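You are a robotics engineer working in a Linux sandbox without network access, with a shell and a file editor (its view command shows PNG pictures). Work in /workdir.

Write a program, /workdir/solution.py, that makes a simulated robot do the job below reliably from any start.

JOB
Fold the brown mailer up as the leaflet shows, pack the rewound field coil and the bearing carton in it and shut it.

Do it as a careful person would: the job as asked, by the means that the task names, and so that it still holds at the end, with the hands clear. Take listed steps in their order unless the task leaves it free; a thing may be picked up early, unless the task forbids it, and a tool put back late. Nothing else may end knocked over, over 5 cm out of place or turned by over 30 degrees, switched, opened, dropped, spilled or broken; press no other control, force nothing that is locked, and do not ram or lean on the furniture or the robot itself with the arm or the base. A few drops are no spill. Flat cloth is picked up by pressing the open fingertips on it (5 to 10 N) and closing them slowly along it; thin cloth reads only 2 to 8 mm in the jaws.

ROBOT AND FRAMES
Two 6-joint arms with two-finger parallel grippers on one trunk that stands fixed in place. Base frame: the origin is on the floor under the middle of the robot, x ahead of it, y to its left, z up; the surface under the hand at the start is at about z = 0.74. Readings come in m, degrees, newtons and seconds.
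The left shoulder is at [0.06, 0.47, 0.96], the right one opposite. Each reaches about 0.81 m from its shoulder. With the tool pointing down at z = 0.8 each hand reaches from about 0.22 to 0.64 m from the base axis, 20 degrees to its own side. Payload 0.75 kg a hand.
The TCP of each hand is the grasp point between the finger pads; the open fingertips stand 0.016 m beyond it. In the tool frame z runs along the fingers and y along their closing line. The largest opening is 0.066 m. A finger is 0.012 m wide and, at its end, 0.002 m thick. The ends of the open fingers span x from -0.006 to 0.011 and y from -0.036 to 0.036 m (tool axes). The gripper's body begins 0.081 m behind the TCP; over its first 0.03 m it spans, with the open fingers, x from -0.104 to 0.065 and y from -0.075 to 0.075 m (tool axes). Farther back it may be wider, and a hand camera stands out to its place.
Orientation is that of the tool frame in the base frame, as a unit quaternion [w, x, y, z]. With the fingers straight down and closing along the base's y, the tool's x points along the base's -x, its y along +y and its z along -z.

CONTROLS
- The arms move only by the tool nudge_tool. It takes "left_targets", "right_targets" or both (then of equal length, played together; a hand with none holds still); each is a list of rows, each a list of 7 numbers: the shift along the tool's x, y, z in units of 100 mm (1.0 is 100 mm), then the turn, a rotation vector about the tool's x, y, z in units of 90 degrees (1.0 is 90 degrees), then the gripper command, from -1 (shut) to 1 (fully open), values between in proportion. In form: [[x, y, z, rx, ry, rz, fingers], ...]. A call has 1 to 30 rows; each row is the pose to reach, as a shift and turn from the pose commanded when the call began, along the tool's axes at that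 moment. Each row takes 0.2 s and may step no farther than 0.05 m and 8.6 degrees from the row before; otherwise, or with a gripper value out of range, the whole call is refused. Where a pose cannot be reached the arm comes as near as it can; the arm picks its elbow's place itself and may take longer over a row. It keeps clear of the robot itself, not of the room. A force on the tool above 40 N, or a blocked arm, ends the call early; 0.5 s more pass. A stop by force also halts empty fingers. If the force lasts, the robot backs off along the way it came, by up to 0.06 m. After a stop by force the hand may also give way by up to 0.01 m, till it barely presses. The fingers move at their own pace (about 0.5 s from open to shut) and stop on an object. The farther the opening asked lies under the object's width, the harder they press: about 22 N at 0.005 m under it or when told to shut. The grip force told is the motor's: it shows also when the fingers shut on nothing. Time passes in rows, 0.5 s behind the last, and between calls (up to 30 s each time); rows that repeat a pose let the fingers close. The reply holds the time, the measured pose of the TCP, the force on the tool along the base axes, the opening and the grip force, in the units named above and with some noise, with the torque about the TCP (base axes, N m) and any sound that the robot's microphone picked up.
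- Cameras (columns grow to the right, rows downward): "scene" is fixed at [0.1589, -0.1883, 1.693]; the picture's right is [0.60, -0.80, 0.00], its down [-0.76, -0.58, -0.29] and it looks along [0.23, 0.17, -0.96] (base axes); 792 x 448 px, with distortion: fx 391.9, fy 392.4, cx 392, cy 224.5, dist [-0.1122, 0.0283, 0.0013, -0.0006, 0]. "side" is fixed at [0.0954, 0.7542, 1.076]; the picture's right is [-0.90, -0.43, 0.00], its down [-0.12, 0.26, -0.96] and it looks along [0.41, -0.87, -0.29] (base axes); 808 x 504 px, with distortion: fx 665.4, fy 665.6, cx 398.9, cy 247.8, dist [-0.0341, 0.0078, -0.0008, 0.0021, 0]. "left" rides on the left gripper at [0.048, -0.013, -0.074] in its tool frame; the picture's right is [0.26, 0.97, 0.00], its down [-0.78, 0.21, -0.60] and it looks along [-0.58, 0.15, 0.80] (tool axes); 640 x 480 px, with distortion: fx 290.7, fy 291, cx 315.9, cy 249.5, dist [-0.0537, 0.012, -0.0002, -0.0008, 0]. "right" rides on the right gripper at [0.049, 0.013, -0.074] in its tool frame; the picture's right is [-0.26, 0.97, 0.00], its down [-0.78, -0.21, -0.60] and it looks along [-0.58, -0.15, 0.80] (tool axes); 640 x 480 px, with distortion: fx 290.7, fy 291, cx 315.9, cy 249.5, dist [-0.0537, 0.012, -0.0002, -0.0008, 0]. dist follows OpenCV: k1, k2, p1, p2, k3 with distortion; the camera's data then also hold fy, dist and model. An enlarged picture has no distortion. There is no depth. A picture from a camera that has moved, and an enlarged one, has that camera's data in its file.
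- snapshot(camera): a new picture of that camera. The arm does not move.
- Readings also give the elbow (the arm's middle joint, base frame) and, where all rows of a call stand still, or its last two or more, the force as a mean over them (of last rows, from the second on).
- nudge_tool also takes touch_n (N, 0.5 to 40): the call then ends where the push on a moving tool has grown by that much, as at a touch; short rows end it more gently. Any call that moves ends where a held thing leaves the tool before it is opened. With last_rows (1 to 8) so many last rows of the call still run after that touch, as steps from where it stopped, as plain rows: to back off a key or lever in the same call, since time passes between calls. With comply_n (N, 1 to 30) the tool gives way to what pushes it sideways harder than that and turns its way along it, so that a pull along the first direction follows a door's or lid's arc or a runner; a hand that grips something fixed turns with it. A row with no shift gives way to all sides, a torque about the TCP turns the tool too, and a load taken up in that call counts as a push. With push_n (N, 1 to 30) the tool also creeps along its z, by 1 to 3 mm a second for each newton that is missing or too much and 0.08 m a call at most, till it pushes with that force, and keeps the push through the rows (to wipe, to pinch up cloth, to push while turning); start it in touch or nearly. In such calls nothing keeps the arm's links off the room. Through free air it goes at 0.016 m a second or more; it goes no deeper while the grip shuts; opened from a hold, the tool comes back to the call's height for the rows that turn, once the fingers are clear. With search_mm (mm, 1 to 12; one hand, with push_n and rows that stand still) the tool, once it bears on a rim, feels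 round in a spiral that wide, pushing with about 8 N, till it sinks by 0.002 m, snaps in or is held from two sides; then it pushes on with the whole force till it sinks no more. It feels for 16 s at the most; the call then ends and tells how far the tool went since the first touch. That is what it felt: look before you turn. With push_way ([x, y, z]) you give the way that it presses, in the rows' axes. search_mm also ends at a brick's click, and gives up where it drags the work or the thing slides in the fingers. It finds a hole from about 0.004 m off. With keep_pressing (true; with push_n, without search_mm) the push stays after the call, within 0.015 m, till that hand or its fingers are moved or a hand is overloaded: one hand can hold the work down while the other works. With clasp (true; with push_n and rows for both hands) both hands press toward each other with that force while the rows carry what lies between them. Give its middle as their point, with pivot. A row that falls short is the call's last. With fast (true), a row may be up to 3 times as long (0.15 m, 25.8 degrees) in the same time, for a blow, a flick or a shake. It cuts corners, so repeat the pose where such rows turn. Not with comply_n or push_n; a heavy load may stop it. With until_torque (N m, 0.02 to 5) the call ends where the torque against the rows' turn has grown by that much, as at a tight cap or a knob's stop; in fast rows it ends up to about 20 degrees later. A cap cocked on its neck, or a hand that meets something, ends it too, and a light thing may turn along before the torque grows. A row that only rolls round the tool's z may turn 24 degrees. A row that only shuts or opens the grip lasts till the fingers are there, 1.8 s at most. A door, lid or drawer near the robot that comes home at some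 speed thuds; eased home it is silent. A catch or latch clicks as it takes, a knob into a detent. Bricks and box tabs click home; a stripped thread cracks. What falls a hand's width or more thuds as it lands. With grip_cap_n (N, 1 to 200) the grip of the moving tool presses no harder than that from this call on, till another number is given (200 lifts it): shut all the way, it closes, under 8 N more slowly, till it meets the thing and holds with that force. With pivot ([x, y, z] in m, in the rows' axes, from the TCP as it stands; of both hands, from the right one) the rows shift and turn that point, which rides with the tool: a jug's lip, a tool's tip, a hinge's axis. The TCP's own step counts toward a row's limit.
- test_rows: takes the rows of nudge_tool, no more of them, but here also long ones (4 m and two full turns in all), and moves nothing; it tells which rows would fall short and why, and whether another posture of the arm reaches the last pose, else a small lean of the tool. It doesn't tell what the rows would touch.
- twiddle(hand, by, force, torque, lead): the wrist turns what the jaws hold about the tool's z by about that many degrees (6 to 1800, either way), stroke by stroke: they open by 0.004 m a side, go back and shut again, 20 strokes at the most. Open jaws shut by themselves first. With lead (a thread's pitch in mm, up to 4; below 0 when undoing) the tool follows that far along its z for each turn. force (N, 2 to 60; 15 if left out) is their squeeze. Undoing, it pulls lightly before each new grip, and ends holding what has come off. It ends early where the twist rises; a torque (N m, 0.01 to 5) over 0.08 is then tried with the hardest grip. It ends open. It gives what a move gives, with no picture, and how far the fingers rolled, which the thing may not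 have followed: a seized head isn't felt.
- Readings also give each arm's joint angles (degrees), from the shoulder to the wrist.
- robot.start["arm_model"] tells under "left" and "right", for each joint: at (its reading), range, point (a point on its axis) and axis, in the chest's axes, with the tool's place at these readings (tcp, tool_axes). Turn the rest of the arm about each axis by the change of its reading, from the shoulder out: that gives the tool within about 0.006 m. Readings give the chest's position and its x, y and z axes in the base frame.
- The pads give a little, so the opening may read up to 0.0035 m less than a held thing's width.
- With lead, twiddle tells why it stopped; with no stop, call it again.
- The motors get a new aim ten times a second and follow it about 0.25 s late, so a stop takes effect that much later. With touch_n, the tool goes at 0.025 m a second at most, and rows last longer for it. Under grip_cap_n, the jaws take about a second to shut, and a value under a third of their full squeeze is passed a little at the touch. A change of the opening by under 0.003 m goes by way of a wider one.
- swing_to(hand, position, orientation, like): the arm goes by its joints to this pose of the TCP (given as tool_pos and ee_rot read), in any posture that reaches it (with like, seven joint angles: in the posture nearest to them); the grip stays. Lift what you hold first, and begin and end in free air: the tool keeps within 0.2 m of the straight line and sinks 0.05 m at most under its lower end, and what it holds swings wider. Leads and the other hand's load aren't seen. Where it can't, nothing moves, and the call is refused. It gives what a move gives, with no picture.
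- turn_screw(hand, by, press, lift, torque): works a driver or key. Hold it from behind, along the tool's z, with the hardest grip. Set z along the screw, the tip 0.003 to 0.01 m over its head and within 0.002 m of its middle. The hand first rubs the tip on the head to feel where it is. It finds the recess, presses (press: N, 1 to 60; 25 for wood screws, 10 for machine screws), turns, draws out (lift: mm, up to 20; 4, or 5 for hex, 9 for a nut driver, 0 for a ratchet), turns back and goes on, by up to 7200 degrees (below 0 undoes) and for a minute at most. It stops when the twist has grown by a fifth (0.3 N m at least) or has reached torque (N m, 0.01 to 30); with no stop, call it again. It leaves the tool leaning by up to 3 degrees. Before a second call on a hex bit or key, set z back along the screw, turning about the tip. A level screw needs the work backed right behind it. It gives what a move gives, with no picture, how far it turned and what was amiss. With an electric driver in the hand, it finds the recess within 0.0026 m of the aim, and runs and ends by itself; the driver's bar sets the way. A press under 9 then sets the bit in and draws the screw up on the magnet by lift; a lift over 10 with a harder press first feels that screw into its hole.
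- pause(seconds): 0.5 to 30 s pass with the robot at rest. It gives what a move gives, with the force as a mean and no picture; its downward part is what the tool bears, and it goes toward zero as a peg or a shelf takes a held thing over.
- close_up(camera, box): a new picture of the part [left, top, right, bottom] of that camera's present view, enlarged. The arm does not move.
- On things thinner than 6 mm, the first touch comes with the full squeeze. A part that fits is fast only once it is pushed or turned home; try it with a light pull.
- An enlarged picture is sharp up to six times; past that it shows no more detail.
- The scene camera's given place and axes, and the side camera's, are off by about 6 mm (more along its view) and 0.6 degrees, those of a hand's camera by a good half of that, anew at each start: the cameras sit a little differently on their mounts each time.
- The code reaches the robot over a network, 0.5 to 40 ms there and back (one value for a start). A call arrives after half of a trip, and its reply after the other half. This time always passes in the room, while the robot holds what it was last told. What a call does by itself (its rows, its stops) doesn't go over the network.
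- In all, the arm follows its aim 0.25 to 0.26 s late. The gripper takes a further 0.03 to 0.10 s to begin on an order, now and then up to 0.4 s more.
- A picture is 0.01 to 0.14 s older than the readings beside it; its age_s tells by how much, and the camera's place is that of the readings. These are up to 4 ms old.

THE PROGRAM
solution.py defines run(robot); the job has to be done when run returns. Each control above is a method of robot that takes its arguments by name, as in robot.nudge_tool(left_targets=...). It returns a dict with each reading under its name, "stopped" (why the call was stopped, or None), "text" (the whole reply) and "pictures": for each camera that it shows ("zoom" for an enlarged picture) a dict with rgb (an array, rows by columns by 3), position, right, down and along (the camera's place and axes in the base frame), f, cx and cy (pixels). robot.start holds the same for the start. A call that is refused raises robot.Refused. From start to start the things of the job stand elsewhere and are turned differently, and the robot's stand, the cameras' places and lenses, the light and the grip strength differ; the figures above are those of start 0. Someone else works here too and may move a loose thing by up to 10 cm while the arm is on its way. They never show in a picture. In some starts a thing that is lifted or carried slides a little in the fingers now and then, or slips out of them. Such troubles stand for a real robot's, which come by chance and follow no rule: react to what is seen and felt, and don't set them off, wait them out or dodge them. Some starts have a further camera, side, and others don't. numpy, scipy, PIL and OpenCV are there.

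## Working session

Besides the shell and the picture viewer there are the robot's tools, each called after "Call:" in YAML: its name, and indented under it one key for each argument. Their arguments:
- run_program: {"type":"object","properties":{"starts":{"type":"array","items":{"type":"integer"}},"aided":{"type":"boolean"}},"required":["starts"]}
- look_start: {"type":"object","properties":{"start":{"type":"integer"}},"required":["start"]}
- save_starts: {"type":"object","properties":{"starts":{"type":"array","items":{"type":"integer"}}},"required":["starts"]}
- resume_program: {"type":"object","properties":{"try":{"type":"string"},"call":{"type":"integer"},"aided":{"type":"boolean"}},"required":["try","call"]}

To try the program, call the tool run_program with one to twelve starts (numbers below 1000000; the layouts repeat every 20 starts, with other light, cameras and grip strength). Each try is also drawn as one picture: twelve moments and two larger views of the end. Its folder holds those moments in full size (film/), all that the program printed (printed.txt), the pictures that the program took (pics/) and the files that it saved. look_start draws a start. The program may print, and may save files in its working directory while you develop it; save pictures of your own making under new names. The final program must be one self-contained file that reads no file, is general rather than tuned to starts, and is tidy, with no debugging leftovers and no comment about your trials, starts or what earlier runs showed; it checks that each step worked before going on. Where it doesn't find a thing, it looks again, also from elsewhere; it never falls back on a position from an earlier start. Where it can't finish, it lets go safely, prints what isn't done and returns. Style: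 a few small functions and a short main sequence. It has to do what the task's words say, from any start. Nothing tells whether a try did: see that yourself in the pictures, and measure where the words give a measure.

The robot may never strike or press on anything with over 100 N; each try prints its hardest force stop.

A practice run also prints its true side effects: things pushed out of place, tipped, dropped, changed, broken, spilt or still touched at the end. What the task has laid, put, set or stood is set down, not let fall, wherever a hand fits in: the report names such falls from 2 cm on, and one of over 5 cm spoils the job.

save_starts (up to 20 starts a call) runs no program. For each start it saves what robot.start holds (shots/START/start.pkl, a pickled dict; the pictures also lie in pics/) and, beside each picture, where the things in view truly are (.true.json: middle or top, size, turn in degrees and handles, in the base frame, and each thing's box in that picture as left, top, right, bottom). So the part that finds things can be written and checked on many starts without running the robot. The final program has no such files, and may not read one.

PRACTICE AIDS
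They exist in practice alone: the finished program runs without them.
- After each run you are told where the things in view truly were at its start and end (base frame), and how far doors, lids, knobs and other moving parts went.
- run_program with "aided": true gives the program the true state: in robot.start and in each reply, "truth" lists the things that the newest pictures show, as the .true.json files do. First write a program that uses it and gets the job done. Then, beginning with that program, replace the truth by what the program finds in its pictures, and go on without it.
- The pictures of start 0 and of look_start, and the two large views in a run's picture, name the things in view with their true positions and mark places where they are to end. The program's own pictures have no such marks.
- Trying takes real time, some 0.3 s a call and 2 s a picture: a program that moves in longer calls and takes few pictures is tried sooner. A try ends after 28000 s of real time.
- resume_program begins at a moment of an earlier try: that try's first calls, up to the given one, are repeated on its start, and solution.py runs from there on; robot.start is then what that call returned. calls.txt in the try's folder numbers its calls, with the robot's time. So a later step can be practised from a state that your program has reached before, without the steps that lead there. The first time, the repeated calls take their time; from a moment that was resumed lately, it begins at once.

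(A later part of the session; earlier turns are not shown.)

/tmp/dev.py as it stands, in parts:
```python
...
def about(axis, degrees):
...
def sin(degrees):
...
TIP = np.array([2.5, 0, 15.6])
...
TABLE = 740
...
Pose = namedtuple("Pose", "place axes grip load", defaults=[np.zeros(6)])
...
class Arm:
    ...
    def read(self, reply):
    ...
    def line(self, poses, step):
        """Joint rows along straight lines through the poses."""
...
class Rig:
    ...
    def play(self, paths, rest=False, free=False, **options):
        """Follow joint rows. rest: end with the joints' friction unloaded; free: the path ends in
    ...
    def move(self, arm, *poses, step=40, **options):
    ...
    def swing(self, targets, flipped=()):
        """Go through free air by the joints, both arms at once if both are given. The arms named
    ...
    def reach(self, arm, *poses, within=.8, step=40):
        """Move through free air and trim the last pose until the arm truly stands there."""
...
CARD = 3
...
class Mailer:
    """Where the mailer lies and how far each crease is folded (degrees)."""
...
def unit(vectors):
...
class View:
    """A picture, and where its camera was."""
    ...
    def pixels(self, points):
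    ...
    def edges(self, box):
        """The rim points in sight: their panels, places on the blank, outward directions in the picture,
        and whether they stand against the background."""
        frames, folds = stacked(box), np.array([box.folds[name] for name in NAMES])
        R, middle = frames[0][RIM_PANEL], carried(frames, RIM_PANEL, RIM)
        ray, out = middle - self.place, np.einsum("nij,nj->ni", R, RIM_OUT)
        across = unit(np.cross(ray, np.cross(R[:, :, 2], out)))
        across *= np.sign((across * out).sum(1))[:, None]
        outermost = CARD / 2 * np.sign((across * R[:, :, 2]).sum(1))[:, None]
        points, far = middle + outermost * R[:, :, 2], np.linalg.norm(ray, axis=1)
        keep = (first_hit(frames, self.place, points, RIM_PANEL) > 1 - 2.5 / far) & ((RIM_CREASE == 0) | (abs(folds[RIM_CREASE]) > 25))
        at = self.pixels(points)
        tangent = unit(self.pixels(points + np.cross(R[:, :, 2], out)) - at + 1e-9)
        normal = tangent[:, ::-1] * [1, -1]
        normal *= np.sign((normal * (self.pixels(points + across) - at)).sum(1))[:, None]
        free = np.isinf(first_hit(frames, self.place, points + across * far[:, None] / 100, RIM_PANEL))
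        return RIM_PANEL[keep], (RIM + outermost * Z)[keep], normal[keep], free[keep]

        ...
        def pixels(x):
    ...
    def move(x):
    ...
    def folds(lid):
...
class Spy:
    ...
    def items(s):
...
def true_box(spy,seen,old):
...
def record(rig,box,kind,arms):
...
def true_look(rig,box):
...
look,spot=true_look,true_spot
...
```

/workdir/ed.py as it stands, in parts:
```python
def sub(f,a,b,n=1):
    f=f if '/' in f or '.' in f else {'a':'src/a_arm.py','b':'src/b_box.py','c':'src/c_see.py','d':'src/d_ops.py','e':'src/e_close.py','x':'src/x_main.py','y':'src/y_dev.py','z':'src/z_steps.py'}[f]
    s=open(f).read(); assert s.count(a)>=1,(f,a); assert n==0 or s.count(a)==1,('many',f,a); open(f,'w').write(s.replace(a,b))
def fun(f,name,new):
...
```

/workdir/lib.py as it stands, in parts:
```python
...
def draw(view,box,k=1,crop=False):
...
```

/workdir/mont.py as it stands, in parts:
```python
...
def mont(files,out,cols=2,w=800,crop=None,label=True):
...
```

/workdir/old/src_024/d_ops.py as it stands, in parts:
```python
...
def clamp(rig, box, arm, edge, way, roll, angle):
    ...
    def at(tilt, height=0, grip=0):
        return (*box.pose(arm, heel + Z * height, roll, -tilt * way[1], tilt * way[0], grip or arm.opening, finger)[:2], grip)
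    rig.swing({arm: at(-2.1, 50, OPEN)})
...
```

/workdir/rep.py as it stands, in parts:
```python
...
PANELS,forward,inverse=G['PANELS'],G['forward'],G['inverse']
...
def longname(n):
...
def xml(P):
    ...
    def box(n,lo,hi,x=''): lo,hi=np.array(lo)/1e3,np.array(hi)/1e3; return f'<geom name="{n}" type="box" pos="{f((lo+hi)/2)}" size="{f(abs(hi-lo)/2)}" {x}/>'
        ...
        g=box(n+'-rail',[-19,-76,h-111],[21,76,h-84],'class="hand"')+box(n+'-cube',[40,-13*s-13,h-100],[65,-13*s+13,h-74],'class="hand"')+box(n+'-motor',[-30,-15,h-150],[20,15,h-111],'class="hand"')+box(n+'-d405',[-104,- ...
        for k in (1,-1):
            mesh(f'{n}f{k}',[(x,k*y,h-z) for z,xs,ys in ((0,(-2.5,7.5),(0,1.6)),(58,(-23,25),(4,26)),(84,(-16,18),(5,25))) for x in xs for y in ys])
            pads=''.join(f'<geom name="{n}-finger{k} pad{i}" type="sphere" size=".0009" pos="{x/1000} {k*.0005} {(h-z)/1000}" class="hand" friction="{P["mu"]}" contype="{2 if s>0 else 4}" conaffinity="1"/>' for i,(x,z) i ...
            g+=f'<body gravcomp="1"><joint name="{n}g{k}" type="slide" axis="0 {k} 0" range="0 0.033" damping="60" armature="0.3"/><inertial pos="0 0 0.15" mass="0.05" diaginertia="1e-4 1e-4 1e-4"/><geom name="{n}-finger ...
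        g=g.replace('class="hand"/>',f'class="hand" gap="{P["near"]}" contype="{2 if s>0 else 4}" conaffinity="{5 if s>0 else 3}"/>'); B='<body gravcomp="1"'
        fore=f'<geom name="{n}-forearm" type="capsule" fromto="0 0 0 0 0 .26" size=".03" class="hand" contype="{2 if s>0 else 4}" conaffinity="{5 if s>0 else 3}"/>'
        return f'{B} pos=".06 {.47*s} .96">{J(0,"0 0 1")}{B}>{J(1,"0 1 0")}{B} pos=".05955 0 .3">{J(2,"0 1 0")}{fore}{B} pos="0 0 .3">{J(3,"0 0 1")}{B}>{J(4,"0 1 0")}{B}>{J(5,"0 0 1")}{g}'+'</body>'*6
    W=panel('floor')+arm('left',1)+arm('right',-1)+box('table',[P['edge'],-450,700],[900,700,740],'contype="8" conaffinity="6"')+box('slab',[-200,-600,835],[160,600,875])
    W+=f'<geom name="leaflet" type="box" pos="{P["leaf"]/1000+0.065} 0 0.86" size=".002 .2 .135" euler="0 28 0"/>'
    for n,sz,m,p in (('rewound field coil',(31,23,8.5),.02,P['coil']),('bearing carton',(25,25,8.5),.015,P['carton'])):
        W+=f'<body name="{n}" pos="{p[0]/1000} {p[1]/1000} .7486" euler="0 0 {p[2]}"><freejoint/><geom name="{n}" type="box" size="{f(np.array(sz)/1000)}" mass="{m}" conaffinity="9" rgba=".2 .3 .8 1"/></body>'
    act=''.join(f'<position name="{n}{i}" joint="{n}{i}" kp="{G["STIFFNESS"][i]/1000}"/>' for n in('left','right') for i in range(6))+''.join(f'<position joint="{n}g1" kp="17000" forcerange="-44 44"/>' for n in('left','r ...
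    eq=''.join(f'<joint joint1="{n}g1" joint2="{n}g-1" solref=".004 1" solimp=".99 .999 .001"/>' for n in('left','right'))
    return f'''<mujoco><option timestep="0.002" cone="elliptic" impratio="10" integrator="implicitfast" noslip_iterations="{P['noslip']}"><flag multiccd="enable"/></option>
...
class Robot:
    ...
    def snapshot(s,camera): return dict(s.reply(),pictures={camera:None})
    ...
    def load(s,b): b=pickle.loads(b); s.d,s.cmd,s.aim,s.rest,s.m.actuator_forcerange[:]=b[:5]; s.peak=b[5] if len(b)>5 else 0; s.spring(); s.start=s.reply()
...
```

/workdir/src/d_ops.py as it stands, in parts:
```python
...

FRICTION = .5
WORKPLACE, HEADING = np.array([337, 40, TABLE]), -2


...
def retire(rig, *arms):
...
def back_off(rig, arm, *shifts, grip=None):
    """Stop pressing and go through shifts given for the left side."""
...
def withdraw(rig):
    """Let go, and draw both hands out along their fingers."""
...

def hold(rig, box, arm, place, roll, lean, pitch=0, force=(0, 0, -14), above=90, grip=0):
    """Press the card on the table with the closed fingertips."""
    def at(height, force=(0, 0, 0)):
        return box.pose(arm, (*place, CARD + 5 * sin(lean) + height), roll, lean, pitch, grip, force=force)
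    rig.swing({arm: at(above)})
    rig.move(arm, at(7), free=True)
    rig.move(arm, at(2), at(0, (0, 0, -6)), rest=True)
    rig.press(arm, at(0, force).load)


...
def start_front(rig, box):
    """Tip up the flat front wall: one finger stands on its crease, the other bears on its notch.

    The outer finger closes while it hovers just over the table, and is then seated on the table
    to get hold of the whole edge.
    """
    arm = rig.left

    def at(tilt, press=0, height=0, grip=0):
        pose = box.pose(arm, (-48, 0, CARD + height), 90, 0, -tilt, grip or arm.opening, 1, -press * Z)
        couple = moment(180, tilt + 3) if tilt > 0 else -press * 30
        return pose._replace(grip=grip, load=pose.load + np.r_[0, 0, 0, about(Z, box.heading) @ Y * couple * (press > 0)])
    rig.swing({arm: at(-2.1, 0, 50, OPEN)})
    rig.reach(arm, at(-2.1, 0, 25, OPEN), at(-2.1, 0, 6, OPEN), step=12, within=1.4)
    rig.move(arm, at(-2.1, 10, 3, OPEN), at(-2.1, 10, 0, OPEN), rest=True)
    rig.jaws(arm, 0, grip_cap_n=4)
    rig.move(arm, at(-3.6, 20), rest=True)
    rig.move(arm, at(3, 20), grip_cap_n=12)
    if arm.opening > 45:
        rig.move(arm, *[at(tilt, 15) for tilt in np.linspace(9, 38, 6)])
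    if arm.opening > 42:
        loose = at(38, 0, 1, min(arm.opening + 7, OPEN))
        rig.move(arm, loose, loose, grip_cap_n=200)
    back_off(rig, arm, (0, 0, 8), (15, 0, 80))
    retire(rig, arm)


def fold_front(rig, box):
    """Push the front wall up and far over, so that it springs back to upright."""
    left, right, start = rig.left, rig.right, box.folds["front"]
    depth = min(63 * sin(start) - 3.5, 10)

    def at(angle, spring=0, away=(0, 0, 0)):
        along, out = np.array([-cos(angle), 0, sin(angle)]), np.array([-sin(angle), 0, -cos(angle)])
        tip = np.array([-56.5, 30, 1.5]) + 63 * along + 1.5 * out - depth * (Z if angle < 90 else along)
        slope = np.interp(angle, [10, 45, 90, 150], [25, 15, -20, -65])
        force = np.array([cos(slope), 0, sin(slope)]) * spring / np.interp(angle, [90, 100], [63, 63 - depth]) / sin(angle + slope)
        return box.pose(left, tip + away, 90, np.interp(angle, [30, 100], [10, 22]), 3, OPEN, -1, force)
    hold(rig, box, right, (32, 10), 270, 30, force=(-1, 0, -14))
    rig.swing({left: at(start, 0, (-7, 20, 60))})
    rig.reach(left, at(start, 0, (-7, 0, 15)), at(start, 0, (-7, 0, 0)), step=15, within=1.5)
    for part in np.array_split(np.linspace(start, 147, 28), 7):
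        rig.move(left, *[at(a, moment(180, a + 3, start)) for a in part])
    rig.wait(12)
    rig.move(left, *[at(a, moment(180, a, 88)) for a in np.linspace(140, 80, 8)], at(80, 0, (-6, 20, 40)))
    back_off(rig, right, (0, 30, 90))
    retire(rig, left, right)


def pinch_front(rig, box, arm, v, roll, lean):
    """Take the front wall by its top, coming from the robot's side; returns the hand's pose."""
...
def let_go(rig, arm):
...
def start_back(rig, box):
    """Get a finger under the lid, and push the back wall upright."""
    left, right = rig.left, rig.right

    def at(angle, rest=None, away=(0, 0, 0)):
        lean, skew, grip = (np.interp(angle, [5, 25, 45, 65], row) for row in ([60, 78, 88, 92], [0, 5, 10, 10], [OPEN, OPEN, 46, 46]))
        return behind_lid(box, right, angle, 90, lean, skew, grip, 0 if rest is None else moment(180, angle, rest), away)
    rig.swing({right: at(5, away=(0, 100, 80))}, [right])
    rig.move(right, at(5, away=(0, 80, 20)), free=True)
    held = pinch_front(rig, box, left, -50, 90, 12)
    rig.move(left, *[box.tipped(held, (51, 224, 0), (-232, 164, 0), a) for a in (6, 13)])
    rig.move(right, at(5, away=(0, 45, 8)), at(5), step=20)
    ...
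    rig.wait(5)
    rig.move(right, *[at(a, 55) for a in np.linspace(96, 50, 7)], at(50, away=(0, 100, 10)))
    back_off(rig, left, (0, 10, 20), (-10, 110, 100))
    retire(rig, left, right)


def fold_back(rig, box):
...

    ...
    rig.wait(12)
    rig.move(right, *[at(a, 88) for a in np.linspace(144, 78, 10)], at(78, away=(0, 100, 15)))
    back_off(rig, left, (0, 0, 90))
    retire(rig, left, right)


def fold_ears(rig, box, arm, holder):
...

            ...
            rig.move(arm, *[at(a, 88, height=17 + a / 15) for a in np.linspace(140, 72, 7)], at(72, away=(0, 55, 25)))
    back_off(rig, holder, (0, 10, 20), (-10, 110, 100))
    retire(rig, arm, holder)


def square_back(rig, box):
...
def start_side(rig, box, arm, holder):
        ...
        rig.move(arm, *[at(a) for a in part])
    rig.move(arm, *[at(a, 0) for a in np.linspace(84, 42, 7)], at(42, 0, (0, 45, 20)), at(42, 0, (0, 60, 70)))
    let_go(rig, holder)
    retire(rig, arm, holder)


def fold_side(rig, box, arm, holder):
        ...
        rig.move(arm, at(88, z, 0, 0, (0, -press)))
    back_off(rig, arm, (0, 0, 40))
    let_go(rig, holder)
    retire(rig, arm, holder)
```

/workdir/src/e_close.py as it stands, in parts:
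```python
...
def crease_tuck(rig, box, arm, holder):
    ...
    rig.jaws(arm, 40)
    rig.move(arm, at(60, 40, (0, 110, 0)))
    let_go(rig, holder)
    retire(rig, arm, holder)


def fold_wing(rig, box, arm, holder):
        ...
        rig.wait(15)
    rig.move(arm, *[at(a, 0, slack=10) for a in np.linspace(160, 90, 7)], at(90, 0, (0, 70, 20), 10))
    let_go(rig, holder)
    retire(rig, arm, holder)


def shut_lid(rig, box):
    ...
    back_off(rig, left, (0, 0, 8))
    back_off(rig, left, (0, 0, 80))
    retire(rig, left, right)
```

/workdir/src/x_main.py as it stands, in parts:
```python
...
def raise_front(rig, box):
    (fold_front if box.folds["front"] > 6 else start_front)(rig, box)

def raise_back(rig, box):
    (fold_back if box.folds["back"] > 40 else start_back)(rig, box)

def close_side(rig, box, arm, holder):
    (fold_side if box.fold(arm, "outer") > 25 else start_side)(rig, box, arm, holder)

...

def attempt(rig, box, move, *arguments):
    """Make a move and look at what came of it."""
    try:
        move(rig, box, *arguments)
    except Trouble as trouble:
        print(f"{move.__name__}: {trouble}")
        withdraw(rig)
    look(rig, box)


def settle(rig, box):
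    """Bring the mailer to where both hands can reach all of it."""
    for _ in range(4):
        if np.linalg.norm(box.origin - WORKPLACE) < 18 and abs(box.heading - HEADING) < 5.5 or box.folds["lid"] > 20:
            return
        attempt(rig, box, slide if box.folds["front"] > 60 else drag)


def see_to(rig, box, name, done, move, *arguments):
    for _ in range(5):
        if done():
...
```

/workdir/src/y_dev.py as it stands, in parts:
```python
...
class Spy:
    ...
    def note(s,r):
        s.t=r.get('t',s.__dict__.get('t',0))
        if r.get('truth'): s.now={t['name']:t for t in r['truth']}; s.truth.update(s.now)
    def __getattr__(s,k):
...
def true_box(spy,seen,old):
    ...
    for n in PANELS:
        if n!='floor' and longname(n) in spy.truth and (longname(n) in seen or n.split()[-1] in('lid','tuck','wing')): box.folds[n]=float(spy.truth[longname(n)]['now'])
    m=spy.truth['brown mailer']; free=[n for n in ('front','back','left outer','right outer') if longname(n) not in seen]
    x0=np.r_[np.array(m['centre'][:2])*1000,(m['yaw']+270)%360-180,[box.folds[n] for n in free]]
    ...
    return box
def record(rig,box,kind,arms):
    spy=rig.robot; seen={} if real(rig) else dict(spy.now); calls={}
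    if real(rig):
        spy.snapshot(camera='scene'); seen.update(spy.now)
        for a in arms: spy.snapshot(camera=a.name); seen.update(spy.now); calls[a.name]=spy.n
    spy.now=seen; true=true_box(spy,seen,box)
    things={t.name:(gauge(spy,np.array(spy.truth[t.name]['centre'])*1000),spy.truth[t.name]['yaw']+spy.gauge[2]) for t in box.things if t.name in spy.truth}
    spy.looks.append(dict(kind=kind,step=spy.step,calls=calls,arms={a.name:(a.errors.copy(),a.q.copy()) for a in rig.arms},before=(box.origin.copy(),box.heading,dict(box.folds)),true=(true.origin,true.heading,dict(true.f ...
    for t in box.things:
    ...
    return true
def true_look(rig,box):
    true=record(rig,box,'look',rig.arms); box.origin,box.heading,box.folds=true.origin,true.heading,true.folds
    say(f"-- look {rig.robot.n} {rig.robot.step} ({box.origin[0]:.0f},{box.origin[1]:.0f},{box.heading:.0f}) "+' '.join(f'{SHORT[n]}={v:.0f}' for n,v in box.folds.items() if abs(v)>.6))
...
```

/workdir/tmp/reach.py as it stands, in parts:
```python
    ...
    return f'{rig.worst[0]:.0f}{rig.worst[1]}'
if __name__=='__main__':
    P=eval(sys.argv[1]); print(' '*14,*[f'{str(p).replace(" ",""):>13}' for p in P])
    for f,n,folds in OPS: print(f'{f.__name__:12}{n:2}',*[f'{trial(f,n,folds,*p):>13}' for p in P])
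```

```bash
cd /workdir && python3 - <<'E'
from lib import *
for s in (3,8,12,14,1,2,16):
    L=pickle.load(open(f'runs/049_start{s}/log.pkl','rb')); K=pickle.load(open(f'runs/049_start{s}/looks.pkl','rb')); print(s,np.degrees(K[0]['arms']['left'][0][:6]).round(1),np.degrees(K[0]['arms']['right'][0][:6]).round(1))
    N=[r for r in L if r[1]=='nudge_tool']; bad=[i for i,r in enumerate(N) if any('reach' in k for k in r[3])][:2]
    if not bad: bad=[int(np.argmin([r[3]['left_tool_pos'][0]+(r[3]['left_tool_pos'][2]>.8) for r in N[:60]]))]
    for i in bad:
        for n,c,kw,r in N[i-1:i+1]:
            R=Rotation.from_quat(np.roll(r['left_ee_rot'],-1)).as_matrix(); p=np.array(r['left_tool_pos'])*1000
            print('   ',n,len(kw.get('left_targets',[])),p,'rail min x',min((p+R@[a,b,c])[0] for a in(-19,21) for b in(-76,76) for c in(-68,-95)).round(0),[v[-40:] for k,v in r.items() if 'reach' in k])
E
grep -A12 "look 4[0-9] front" runs/049_start14/lines.txt | cut -c1-130 | head -14; python3 - <<'E'
import pickle
s=pickle.load(open('/workdir/shots/14/start.pkl','rb')); print([ (j['range']) for j in s['arm_model']['left']['joints']] if 'joints' in s['arm_model']['left'] else s['arm_model']['left'])
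E
```

```text
3 [ 0.2  0.3  0.1 -1.2 -0.4 -0.5] [-1.2 -0.6  0.3  3.3  0.3  0.1]
    45 6 [258.8  44.4 763.4] rail min x 177.0 []
    46 3 [257.3  47.1 758. ] rail min x 176.0 [' body; short by 0.005 m and 1.0 degrees)']
    56 2 [257.2  46.6 762.5] rail min x 175.0 []
    57 3 [256.7  47.5 757.8] rail min x 175.0 [' body; short by 0.004 m and 0.0 degrees)']
8 [ 1.6 -0.4  0.9 -3.3 -0.3 -0.7] [ 0.9  0.2  0.2 -2.  -1.5  1.4]
    42 8 [254.8  33.5 807.6] rail min x 170.0 []
    43 6 [254.6  35.2 767.3] rail min x 170.0 [' body; short by 0.003 m and 0.0 degrees)']
    50 8 [253.5  34.3 806.9] rail min x 169.0 []
    51 6 [254.8  35.4 768.5] rail min x 171.0 [' body; short by 0.006 m and 0.0 degrees)']
12 [ 1.1  0.4  0.3 -0.8 -0.4  2.6] [ 0.9  0.1 -0.9 -0.4 -2.2 -2.6]
    44 2 [256.1  29.9 763.3] rail min x 175.0 []
    45 3 [255.9  30.7 758. ] rail min x 175.0 [' body; short by 0.006 m and 1.0 degrees)']
    53 6 [256.1  31.6 763.4] rail min x 175.0 []
    54 3 [255.6  32.8 760.2] rail min x 174.0 [' body; short by 0.009 m and 1.0 degrees)']
14 [ 1.6  0.2 -0.1 -4.7 -1.5 -1.1] [ 0.6  0.1 -0.3 -2.6 -0.5  3.5]
    46 2 [263.   37.1 755.8] rail min x 178.0 []
    47 2 [263.   37.1 755.8] rail min x 178.0 [' body; short by 0.021 m and 2.0 degrees)']
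    55 6 [263.3  38.  760.3] rail min x 178.0 []
    56 3 [261.5  39.  755.6] rail min x 176.0 [' body; short by 0.006 m and 1.0 degrees)']
1 [-1.1  1.2 -0.5  2.9 -1.2  3.5] [-0.3 -0.5  0.2  0.4 -0.8  2.8]
    49 3 [254.8  43.5 763.8] rail min x 178.0 []
    50 2 [253.4  42.9 762.9] rail min x 177.0 []
2 [-0.9  0.5 -0.3  0.8 -2.6 -4.5] [-1.1  0.2 -0.8  1.8  1.1 -1.4]
    60 2 [266.7  38.3 763.4] rail min x 190.0 []
    61 3 [266.1  38.5 759.2] rail min x 190.0 []
16 [-0.5  0.3  0.1  2.   0.2 -2.2] [ 0.9  0.1  0.2 -2.3 -0.4  5.4]
    61 7 [252.6  87.8 820. ] rail min x 173.0 []
    62 6 [255.7  68.5 764. ] rail min x 175.0 []
-- look 41 front (345,37,1) B=1 lt=1
42 t84 L8 tip(-84,-2,51.1) e(-3.1,-2.5,-0.7) op66.1 | 
43 t86 L6 tip(-81,-0,8.0) e(-0.1,-0.1,0.2) op66.1 | 
44 t87 L3 tip(-82,1,2.6) e(-0.9,0.8,0.8) op65.8 | at=(341,40,0,h1,t0)
45 t93 L2 tip(-80,0,2.8) e(0.9,0.2,1.1) op59.8 | 
46 t94 L2 tip(-80,0,2.8) e(1.0,0.1,1.1) op59.8 | 
47 t95 L2 tip(-80,0,2.8) e(-1.7,0.1,1.8) op59.8 | 
48 t96 L2 tip(-82,-1,2.8) e(-1.6,-0.7,-0.1) op65.8 | at=(342,40,0,h1,t0)
49 t97 L4 tip(-84,0,127.1) e(-2.1,-0.2,-7.3) op65.9 | at=(342,40,1,h1,t0)
50 t99 L8 tip(12,232,139.9) e(1.5,-3.1,-4.5) op65.9 R8 tip(2,-268,148.6) e(2.8,1.4,4.2) op65.6 | 
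-- look 53 front (346,37,1) B=1 lt=1
54 t102 L8 tip(-82,1,50.4) e(-0.7,1.4,-1.4) op65.9 | 
55 t103 L6 tip(-81,1,7.2) e(0.1,1.2,-0.6) op65.9 | 
{'at': [52.18, 17.69, 0.0, 69.68, 0.05, 93.64, 51.92], 'range': [[-175.0, 175.0], [-104.0, 70.0], [0.0, 0.0], [2.0, 178.0], [-175.0, 175.0], [-105.0, 126.0], [-175.0, 175.0]], 'point': [[0.06, 0.47, -0.0481], [0.06, 0.47, 0.0], [0.06, 0.47, 0.0], [0.1507, 0.3532, 0.2677], [0.2732, 0.1953, 0.2769], [0.3345, 0.1164, 0.2815], [0.3333, 0.1178, 0.1767]], 'axis': [[0.0, 0.0, -1.0], [0.7899, 0.6132, 0.0], [0.0, 0.0, 0.0], [0.7899, 0.6132, 0.0], [-0.6126, 0.7891, -0.0459], [0.7899, 0.6132, -0.0008], [0.0115, -0.0134, 0.9998]], 'slides': [False, False, False, False, False, False, False], 'tcp': [0.3323, 0.1191, 0.0818], 'tool_axes': [[-0.9999, 0.0037, 0.0107], [0.0038, 0.9999, 0.0134], [-0.0107, 0.0134, -0.9999]]}
```

```bash
cd /workdir && python3 - <<'E'
from lib import *
from mont import mont
ims=[]
for s in (14,12,3):
    K=pickle.load(open(f'runs/049_start{s}/looks.pkl','rb')); k=K[1]
    print(s,k['true'][:2],k['calls'])
    for a in('left','right'): ims.append(f"runs/049_start{s}/pics/{k['calls'][a]:03d}_{a}.png")
mont(ims[:4],'tmp/a.png',2,640)
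E
ls runs/049_start14/pics | wc -l; du -sh runs; df -h /workdir | tail -1
```

```text
14 (array([345.21,  36.68, 740.  ]), np.float64(1.3019920275309729)) {'left': 40, 'right': 41}
12 (array([343.82,  39.66, 740.  ]), np.float64(1.71924690193358)) {'left': 40, 'right': 41}
3 (array([338.88,  42.58, 740.  ]), np.float64(-3.407422649724205)) {'left': 42, 'right': 43}
82
879M	runs
/dev/vda        252G  2.5G   79G   4% /[ WARN:0@0.714] global loadsave.cpp:275 findDecoder imread_('runs/049_start14/pics/040_left.png'): can't open/read file: check file path/integrity
Traceback (most recent call last):
  File "<stdin>", line 8, in <module>
  File "/workdir/mont.py", line 7, in mont
    im=cv2.resize(im,(w,int(im.shape[0]*w/im.shape[1])),interpolation=cv2.INTER_AREA if w<im.shape[1] else cv2.INTER_CUBIC)
                            ^^^^^^^^
AttributeError: 'NoneType' object has no attribute 'shape'
```

View /workdir/tmp/a.png

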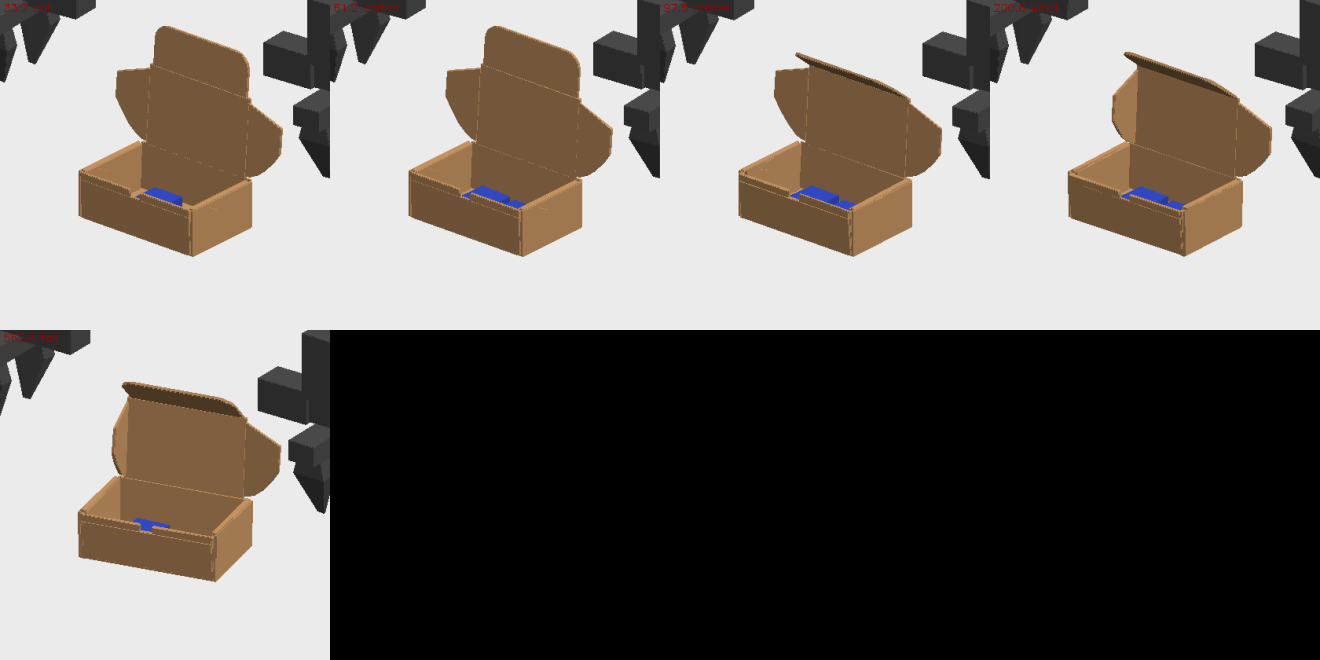

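```bash
cd /workdir && ls runs/049_start14/pics/*.png | xargs -n1 basename | tr '\n' ' '; ls runs/049_start1/pics/*.png | xargs -n1 basename | tr '\n' ' '; python3 -c "
import pickle
print([ (k['calls']) for k in pickle.load(open('runs/049_start1/looks.pkl','rb'))])"
```

```text
000_left.png 000_right.png 000_scene.png 000_side.png 002_left.png 003_right.png 007_left.png 008_right.png 011_left.png 012_right.png 015_left.png 016_right.png 020_left.png 021_right.png 025_left.png 026_right.png 029_left.png 030_right.png 034_left.png 035_right.png 037_scene.png 038_left.png 039_right.png 048_scene.png 049_left.png 050_right.png 063_scene.png 064_left.png 065_right.png 073_scene.png 074_left.png 075_right.png 087_scene.png 088_left.png 089_right.png 101_scene.png 102_left.png 103_right.png 113_scene.png 114_left.png 115_right.png 000_left.png 000_right.png 000_scene.png 000_side.png 002_left.png 003_right.png 006_left.png 007_right.png 011_left.png 012_right.png 015_left.png 016_right.png 020_left.png 021_right.png 025_left.png 026_right.png 029_left.png 030_right.png 034_left.png 035_right.png 038_scene.png 039_left.png 040_right.png 052_scene.png 053_left.png 054_right.png 069_scene.png 070_left.png 071_right.png 079_scene.png 080_left.png 081_right.png 098_scene.png 099_left.png 100_right.png 125_scene.png 126_left.png 127_right.png 154_scene.png 155_left.png 156_right.png 176_scene.png 177_left.png 178_right.png 202_scene.png 203_left.png 204_right.png 228_scene.png 229_left.png 230_right.png 253_scene.png 254_left.png 255_right.png 278_scene.png 279_left.png 280_right.png 303_scene.png 304_left.png 305_right.png 327_scene.png 328_left.png 329_right.png [{'left': 30, 'right': 31}, {'left': 42, 'right': 43}, {'left': 56, 'right': 57}, {'left': 65, 'right': 66}, {'left': 81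, 'right': 82}, {'left': 103, 'right': 104}, {'left': 128, 'right': 129}, {'left': 147, 'right': 148}, {'left': 170, 'right': 171}, {'left': 193, 'right': 194}, {'left': 216, 'right': 217}, {'left': 239, 'right': 240}, {'left': 262, 'right': 263}, {'left': 285, 'right': 286}]
```

```bash
cd /workdir && cat >> lib.py <<'E'
import json,cv2
from mont import mont
def pics(d):
    L=pickle.load(open(d+'/log.pkl','rb')); F=[f for f in sorted(glob.glob(d+'/pics/*.png'),key=lambda f:int(os.path.basename(f).split('_')[0])) if not os.path.basename(f).startswith('000')]
    S=[n for n,c,kw,r in L if c in('snapshot','close_up')]; return dict(zip(S,F[len(F)-len(S):]))
def picture(f): return dict(json.load(open(f[:-3]+'json')),rgb=cv2.imread(f)[...,::-1].copy())
class FakeArm(Arm):
    def __init__(s,name,errors,q): s.name,s.side,s.errors,s.q=name,1 if name=='left' else -1,errors,q
def mailer(t): b=Mailer(t[0],t[1]); b.folds=dict(t[2]); return b
def looks(d):
    P=pics(d)
    for k in pickle.load(open(d+'/looks.pkl','rb')):
        k['files']={a:P[n] for a,n in k['calls'].items()}; k['dir']=d; yield k
def views(k): return [View(picture(f),FakeArm(a,*k['arms'][a])) for a,f in k['files'].items()]
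E
python3 - <<'E'
from lib import *
ims=[]
for s in (14,12):
    k=list(looks(f'runs/049_start{s}'))[1]; ims+=[draw(v,mailer(k['true'])) for v in views(k)]
mont(ims,'tmp/a.png',2,640)
E
```

```text
(no output)
```

View /workdir/tmp/a.png

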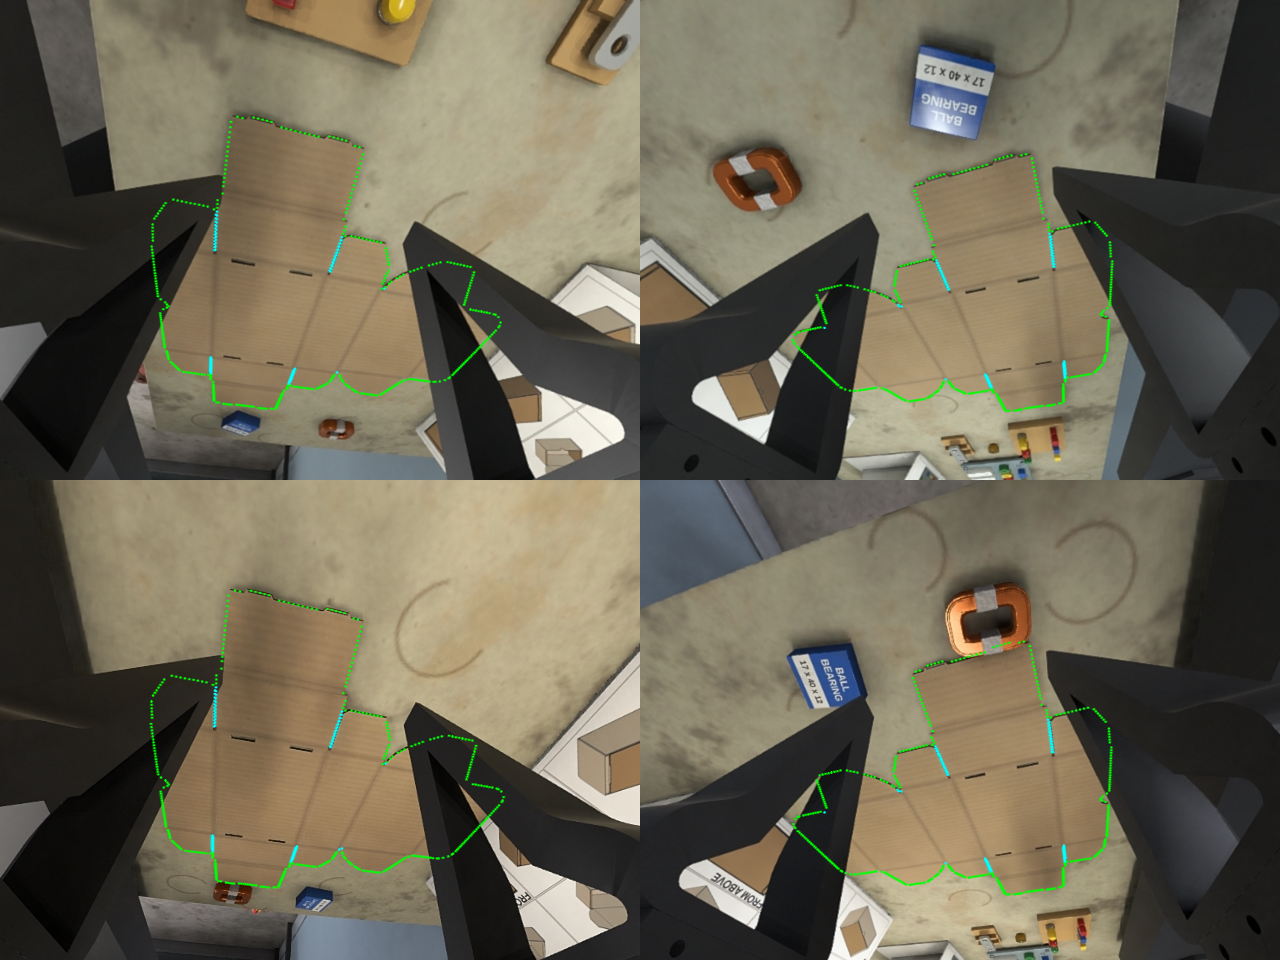

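```bash
cd /workdir && python3 - <<'E'
from lib import *
ims=[]
for s,fs in ((14,('000_scene','113_scene','000_side')),(12,('000_scene',None,'000_side'))):
    for f in fs:
        f=f'runs/049_start{s}/pics/{f}.png' if f else sorted(glob.glob(f'runs/049_start{s}/pics/*scene.png'))[-1]
        if not os.path.exists(f): continue
        v=View(picture(f)); c=v.pixels(np.array([625,30,745.])).astype(int); r=70 if 'scene' in f else 130
        im=np.pad(cv2.imread(f),((200,200),(200,200),(0,0)))[c[1]+200-r:c[1]+200+r,c[0]+200-r:c[0]+200+r]; ims.append(im)
mont(ims,'tmp/a.png',3,420)
E
```

```text
(no output)
```

View /workdir/tmp/a.png

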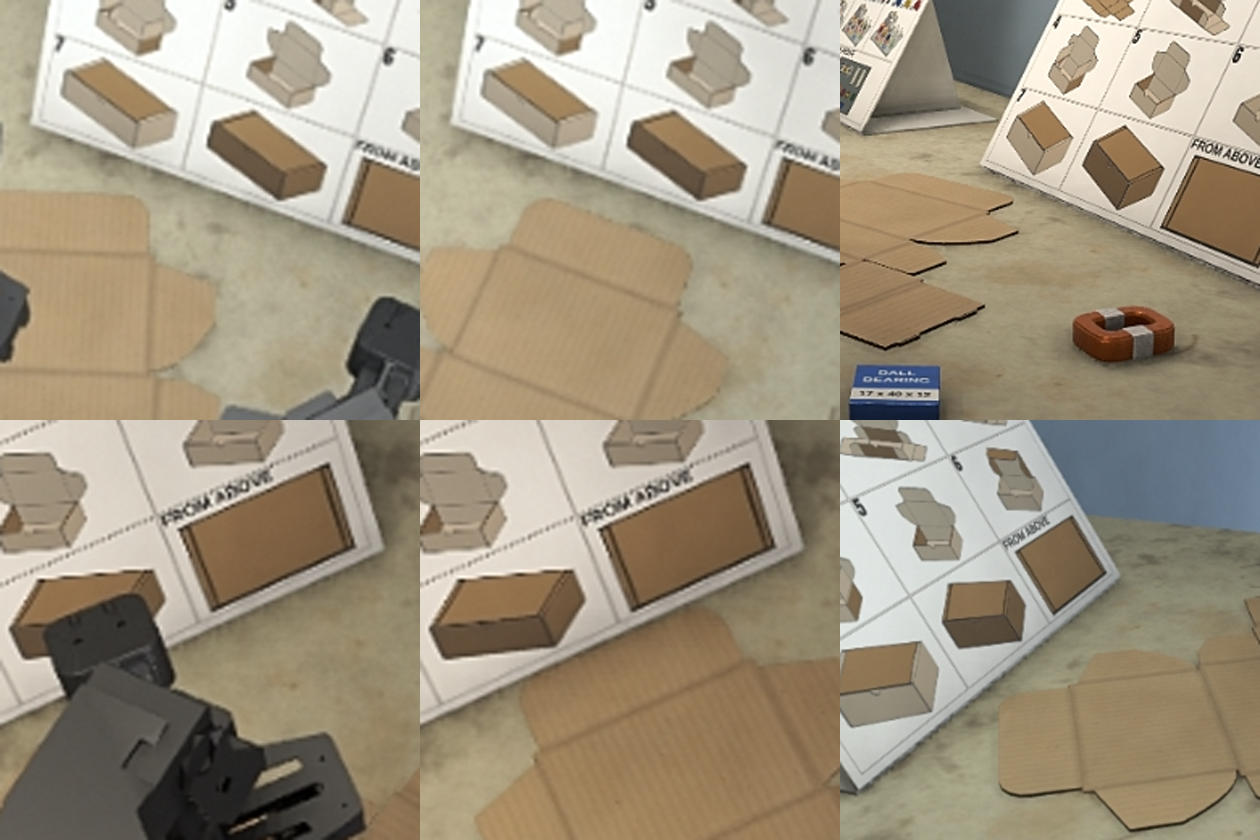

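```bash
cd /workdir
python3 - <<'E'
from ed import *
sub('d','WORKPLACE, HEADING = np.array([337, 40, TABLE]), -2\n','')
fun('d','drag','''
def station(heading):
    """Where the mailer is worked on. Lying aslant, the flat blank has room to be farther from the robot."""
    return np.array([np.interp(heading, [-40, -22, -8, -2], [357, 330, 330, 335]), 42, TABLE])


def course(box, heading):
    """Put the mailer, step by step, at the places on its way to the station."""
    start, off = box.heading, box.origin - station(box.heading)
    for t in np.linspace(0, 1, 2 + int(np.linalg.norm(off) / 10 + abs(heading - start) / 3))[1:]:
        box.heading = start + (heading - start) * t
        box.origin = station(box.heading) + off * (1 - t)
        yield


def drag(rig, box, heading):
    """Slide the blank over the table under the fingertips of both hands."""
    heading = np.clip(heading, box.heading - 40, box.heading + 40)
    middle = (box.heading + heading) / 2
    spots = {arm: (np.clip(340 - box.origin[0] + 165 * arm.side * sin(middle), -42, 42), 165) for arm in rig.arms}

    def at(arm, height, press=0):
        place = (*spots[arm], CARD + 1 + height)
        pitch = np.interp(box.pose(arm, place, 0).place[0], [260, 460], [-12, 15])
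        return box.pose(arm, place, 180, 15, pitch, force=-press * Z, yaw=-arm.side * box.heading)
    rig.swing({arm: at(arm, 60) for arm in rig.arms})
    rig.play({arm: arm.line([at(arm, 8)], 30) for arm in rig.arms}, free=True)
    rig.play({arm: arm.line([at(arm, 0, 6)], 4) for arm in rig.arms}, rest=True)
    poses = {arm: [at(arm, 0, 6)] for arm in rig.arms}
    for _ in course(box, heading):
        for arm, path in poses.items():
            pose = at(arm, 0, 6)
            pull = FRICTION * 6 * unit((pose.place - path[-1].place) * [1, 1, 0])
            path.append(pose._replace(load=pose.load + np.r_[pull, np.cross(pose.axes @ TIP, pull)]))
    rig.play({arm: arm.line(path, 30) for arm, path in poses.items()})
    rig.play({arm: arm.line([at(arm, 0), at(arm, 3), at(arm, 60)], 30) for arm in rig.arms})
    retire(rig, *rig.arms)
''')
sub('d','FRICTION = .5','FRICTION = .45')
fun('d','slide','''
def slide(rig, box, heading):
    """Take the mailer by its front wall, and bring it to the station."""
    arm = rig.left
    held = pinch_front(rig, box, arm, 18, 270, 12)
    start, turned, poses = box.origin, box.heading, []
    for _ in course(box, heading):
        R = about(Z, box.heading - turned)
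        poses.append(Pose(box.origin + R @ (held.place - start) + Z, R @ held.axes, 0))
    rig.move(arm, *poses)
    let_go(rig, arm)
    retire(rig, arm)
''')
fun('x','settle','''
def settle(rig, box):
    """Bring the mailer to where both hands can reach all of it."""
    flat = box.folds["front"] < 60
    heading = -40 if flat else -2
    for _ in range(5):
        if np.linalg.norm(box.origin - station(heading)) < 15 and abs(box.heading - heading) < 5.5 or box.folds["lid"] > 20:
            return
        attempt(rig, box, drag if flat else slide, heading)
''')
# expected results
s=open('src/d_ops.py').read()
sub('d','''    back_off(rig, arm, (0, 0, 8), (15, 0, 80))
    retire(rig, arm)
''','''    back_off(rig, arm, (0, 0, 8), (15, 0, 80))
    retire(rig, arm)
    return {"front": 15}
''')
sub('d','''    back_off(rig, right, (0, 30, 90))
    retire(rig, left, right)
''','''    back_off(rig, right, (0, 30, 90))
    retire(rig, left, right)
    return {"front": 87, "left front ear": -14, "right front ear": -14}
''')
sub('d','''at(50, away=(0, 100, 10)))
    back_off(rig, left, (0, 10, 20), (-10, 110, 100))
    retire(rig, left, right)
''','''at(50, away=(0, 100, 10)))
    back_off(rig, left, (0, 10, 20), (-10, 110, 100))
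    retire(rig, left, right)
    return {"back": 57}
''')
sub('d','''    back_off(rig, left, (0, 0, 90))
    retire(rig, left, right)
''','''    back_off(rig, left, (0, 0, 90))
    retire(rig, left, right)
    return {"back": 85, "left back ear": -6, "right back ear": -6}
''')
sub('d','''    back_off(rig, holder, (0, 10, 20), (-10, 110, 100))
    retire(rig, arm, holder)
''','''    back_off(rig, holder, (0, 10, 20), (-10, 110, 100))
    retire(rig, arm, holder)
    return {arm.name + " front ear": 89, arm.name + " back ear": 89, "front": 79, "back": 77}
''')
sub('d','''at(78, away=(0, 100, 15)))
    back_off(rig, left, (0, 10, 20), (-10, 110, 100))
    retire(rig, left, right)
''','''at(78, away=(0, 100, 15)))
    back_off(rig, left, (0, 10, 20), (-10, 110, 100))
    retire(rig, left, right)
    return {"back": 86}
''')
sub('d','''(0, 60, 70)))
    let_go(rig, holder)
    retire(rig, arm, holder)
''','''(0, 60, 70)))
    let_go(rig, holder)
    retire(rig, arm, holder)
    return {arm.name + " outer": 46, arm.name + " top": 35, arm.name + " inner": 7}
''')
sub('d','''    back_off(rig, arm, (0, 0, 40))
    let_go(rig, holder)
    retire(rig, arm, holder)
''','''    back_off(rig, arm, (0, 0, 40))
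    let_go(rig, holder)
    retire(rig, arm, holder)
    return {f"{arm.name} {part}": 90 for part in ("outer", "top", "inner", "front ear", "back ear")}
''')
sub('e','''(0, 110, 0)))
    let_go(rig, holder)
    retire(rig, arm, holder)
''','''(0, 110, 0)))
    let_go(rig, holder)
    retire(rig, arm, holder)
    return {"tuck": 57}
''')
sub('e','''(0, 70, 20), 10))
    let_go(rig, holder)
    retire(rig, arm, holder)
''','''(0, 70, 20), 10))
    let_go(rig, holder)
    retire(rig, arm, holder)
    return {arm.name + " wing": 97}
''')
sub('e','''    back_off(rig, left, (0, 0, 80))
    retire(rig, left, right)
''','''    back_off(rig, left, (0, 0, 80))
    retire(rig, left, right)
    return {"lid": 91, "tuck": 88, "back": 90, "left wing": 90, "right wing": 90}
''')
fun('x','attempt','''
def attempt(rig, box, move, *arguments):
    """Make a move and look at what came of it."""
    expected = None
    try:
        expected = move(rig, box, *arguments)
    except Trouble as trouble:
        print(f"{move.__name__}: {trouble}")
        withdraw(rig)
    look(rig, box, expected or {})
''')
for n in ('fold_front if box.folds["front"] > 6','fold_back if','fold_side if'): sub('x','    ('+n,'    return ('+n)
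# dev look: nominal unless seen late in the op
sub('y',"s.truth.update(s.now)","s.truth.update(s.now); s.__dict__.setdefault('when',{}).update(dict.fromkeys(s.now,s.n))")
sub('y',"""        if n!='floor' and longname(n) in spy.truth and (longname(n) in seen or n.split()[-1] in('lid','tuck','wing')): box.folds[n]=float(spy.truth[longname(n)]['now'])
    m=spy.truth['brown mailer']; free=[n for n in ('front','back','left outer','right outer') if longname(n) not in seen]""","""        if n!='floor' and longname(n) in seen: box.folds[n]=float(spy.truth[longname(n)]['now'])
    m=spy.truth['brown mailer']; free=[n for n in ('front','back','left outer','right outer') if longname(n) not in seen and any(PANELS[c][0]==n and longname(c) in seen for c in PANELS)]""")
sub('y',"def record(rig,box,kind,arms):","def record(rig,box,kind,arms,expected={}):")
sub('y',"spy.now=seen; true=true_box(spy,seen,box)","spy.now=seen; guess=Mailer(box.origin,box.heading); guess.folds=box.folds|expected; true=true_box(spy,seen,guess)")
sub('y',"seen=list(seen),","seen=list(seen),expected=expected,")
sub('y',"""def true_look(rig,box):
    true=record(rig,box,'look',rig.arms)""","""def true_look(rig,box,expected={}):
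    true=record(rig,box,'look',rig.arms,expected)""")
sub('y',"""        spy.snapshot(camera='scene'); seen.update(spy.now)
        for a in arms: spy.snapshot(camera=a.name); seen.update(spy.now); calls[a.name]=spy.n""","""        for a in arms: spy.snapshot(camera=a.name); seen.update(spy.now); calls[a.name]=spy.n
        spy.snapshot(camera='scene'); seen.update(spy.now)""")
sub('rep.py','[-200,-600,835],[160,600,875]','[-200,-600,795],[160,600,833]')
s=open('tmp/reach.py').read()
s=s.replace("if __name__=='__main__':","OPS[:0]=[(lambda r,b:drag(r,b,-40),0,{}),(lambda r,b:slide(r,b,-2),0,dict(front=87))]\nif __name__=='__main__':").replace("for f,n,folds in OPS: print","for f,n,folds in OPS[slice(*eval(sys.argv[2]))]: print")
open('tmp/reach.py','w').write(s)
E
python3 tmp/reach.py "[(357,42,-40),(345,42,-35),(369,30,-45),(357,57,-35),(335,42,-2),(412,117,32),(261,60,30),(261,-42,-22),(400,-42,0)]" "(0,4)"; python3 - <<'E'
import json,glob,numpy as np
for s in range(20):
    d=json.load(open(f'/workdir/shots/{s}/pics/000_scene.true.json')); d=d if isinstance(d,list) else d.get('things',d.get('truth'))
    for t in d:
        if t['name']=='brown mailer': print(s,(np.array(t['centre'][:2])*1000).astype(int),round((t['yaw']+270)%360-180),end='; ')
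E
```

```text
                (357,42,-40)  (345,42,-35)  (369,30,-45)  (357,57,-35)   (335,42,-2)  (412,117,32)   (261,60,30) (261,-42,-22)   (400,-42,0)
<lambda>     0          35l5          35l5          35l2          35l5          35l5          22r2          29r2          34l2          35l5
<lambda>     0          25l6          25l6          25l6          25l6          25l6           0l6           0l6          25l6          25l6
start_front  0           3l2           6l2            XX           7l2          12l2          18l2          27l2           0l2            XX
fold_front   0           8r6           0r6          16r6           0r6          23r2            XX          17r2          19r6          21l2
0 [349  38] 20; 1 [311  44] 15; 2 [350  12] 19; 3 [322  32] -8; 4 [412 117] 32; 5 [261  75] 16; 6 [332  26] -11; 7 [311  40] 14; 8 [327 -17] 4; 9 [359  19] 27; 10 [335  70] 7; 11 [326  68] 18; 12 [325  65] 32; 13 [286 -42] 33; 14 [341  61] 21; 15 [278  11] 0; 16 [361  65] 14; 17 [341  41] -9; 18 [321  79] -16; 19 [312  57] -22; /tmp/dev.py:453: RuntimeWarning: invalid value encountered in divide
  return vectors / np.linalg.norm(vectors, axis=-1, keepdims=True)
```

```bash
cd /workdir && python3 - <<'E'
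from ed import *
sub('d','[357, 330, 330, 335]), 42, TABLE])','[355, 330, 330, 335]), np.interp(heading, [-40, -22], [58, 42]), TABLE])')
sub('d','force=(0, 0, -14), above=90, grip=0):','force=(0, 0, -14), above=90, grip=0, yaw=0):')
sub('d','roll, lean, pitch, grip, force=force)','roll, lean, pitch, grip, force=force, yaw=yaw)')
sub('d','270, 30, force=(-1, 0, -14))','270, 30, force=(-1, 0, -14), yaw=box.heading)')
sub('c','vectors / np.linalg.norm(vectors, axis=-1, keepdims=True)','vectors / (np.linalg.norm(vectors, axis=-1, keepdims=True) + 1e-9)')
sub('c','- at + 1e-9)','- at)')
E
python3 tmp/reach.py "[(355,58,-40),(345,48,-35),(365,48,-45),(355,70,-35)]" "(0,4)"; timeout 570 python3 sim.py warm back mu=.5 mc=.4 v=0 x=325 y=65 a=32 leaf=628 edge=150 2>&1 | cut -c1-400
```

```text
                (355,58,-40)  (345,48,-35)  (365,48,-45)  (355,70,-35)
<lambda>     0          35l5          35l5          35l5          35l5
<lambda>     0          25l6          25l6          25l6          25l6
start_front  0           7l2           7l2           3l2          10l2
fold_front   0          22r2          23r2          22r2          20r2
== warm 8s q4>58 at=(325,65,0,h32,t0) 
     
    near: 
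    low: left None right None
== front 98s q4>22 F=83 lfe=-1 rfe=-1 at=(352,56,1,h-35,t0) 
    R inner / R-f-1 8.0; L inner / L-f1 9.0; L inner / L-f-1 4.1; R inner / R-f1 3.4; L top / L-f1 9.0; L-f1 / table 35.8; floor / L-f1 21.4; front / L-f-1 16.6; front / L-f1 17.3; floor / R-f1 7.4; floor / R-f-1 7.6; front l / L-f-1 4.5 
    near: L-finger1 / R-cube 6@98
    low: left [415, 276, 58] right [329, -160, 50]
== back 119s q4>0 F=82 B=74 lbe=-1 lw=1 rfe=-1 rbe=-1 at=(322,41,1,h-4,t0) 
    front / L-f1 13.5; front l / L-f1 11.1; front / L-f-1 12.3; front l / L-f-1 3.9; front r / L-f-1 11.0; front r / L-f1 5.0; R wing / R-f-1 2.8; floor / L-f-1 14.8; floor / L-f1 3.8; lid / R-f-1 7.7; L-cube / lid 0.2; L inner / L-f1 4.8; L inner / L-f-1 5.3; R wing / R-rail 0.7; back / R-f-1 5.6; R back ear / R-f1 2.0 
    near: R back ear / R-cube 7@143; R-rail / table 5@155; L-cube / lid -0@164; R wing / R-rail -0@215; R inner / R-cube 12@198; R-cube / table 7@213; R inner / R-rail 7@212
    low: left [314, 361, 72] right [451, -171, 18]
```

```bash
cd /workdir && sed -i 's/hold(rig, box, right, (32, 10), 270/hold(rig, box, right, (32, 25), 270/' src/d_ops.py && python3 mk.py warm lid
```

```text
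(no output)
```

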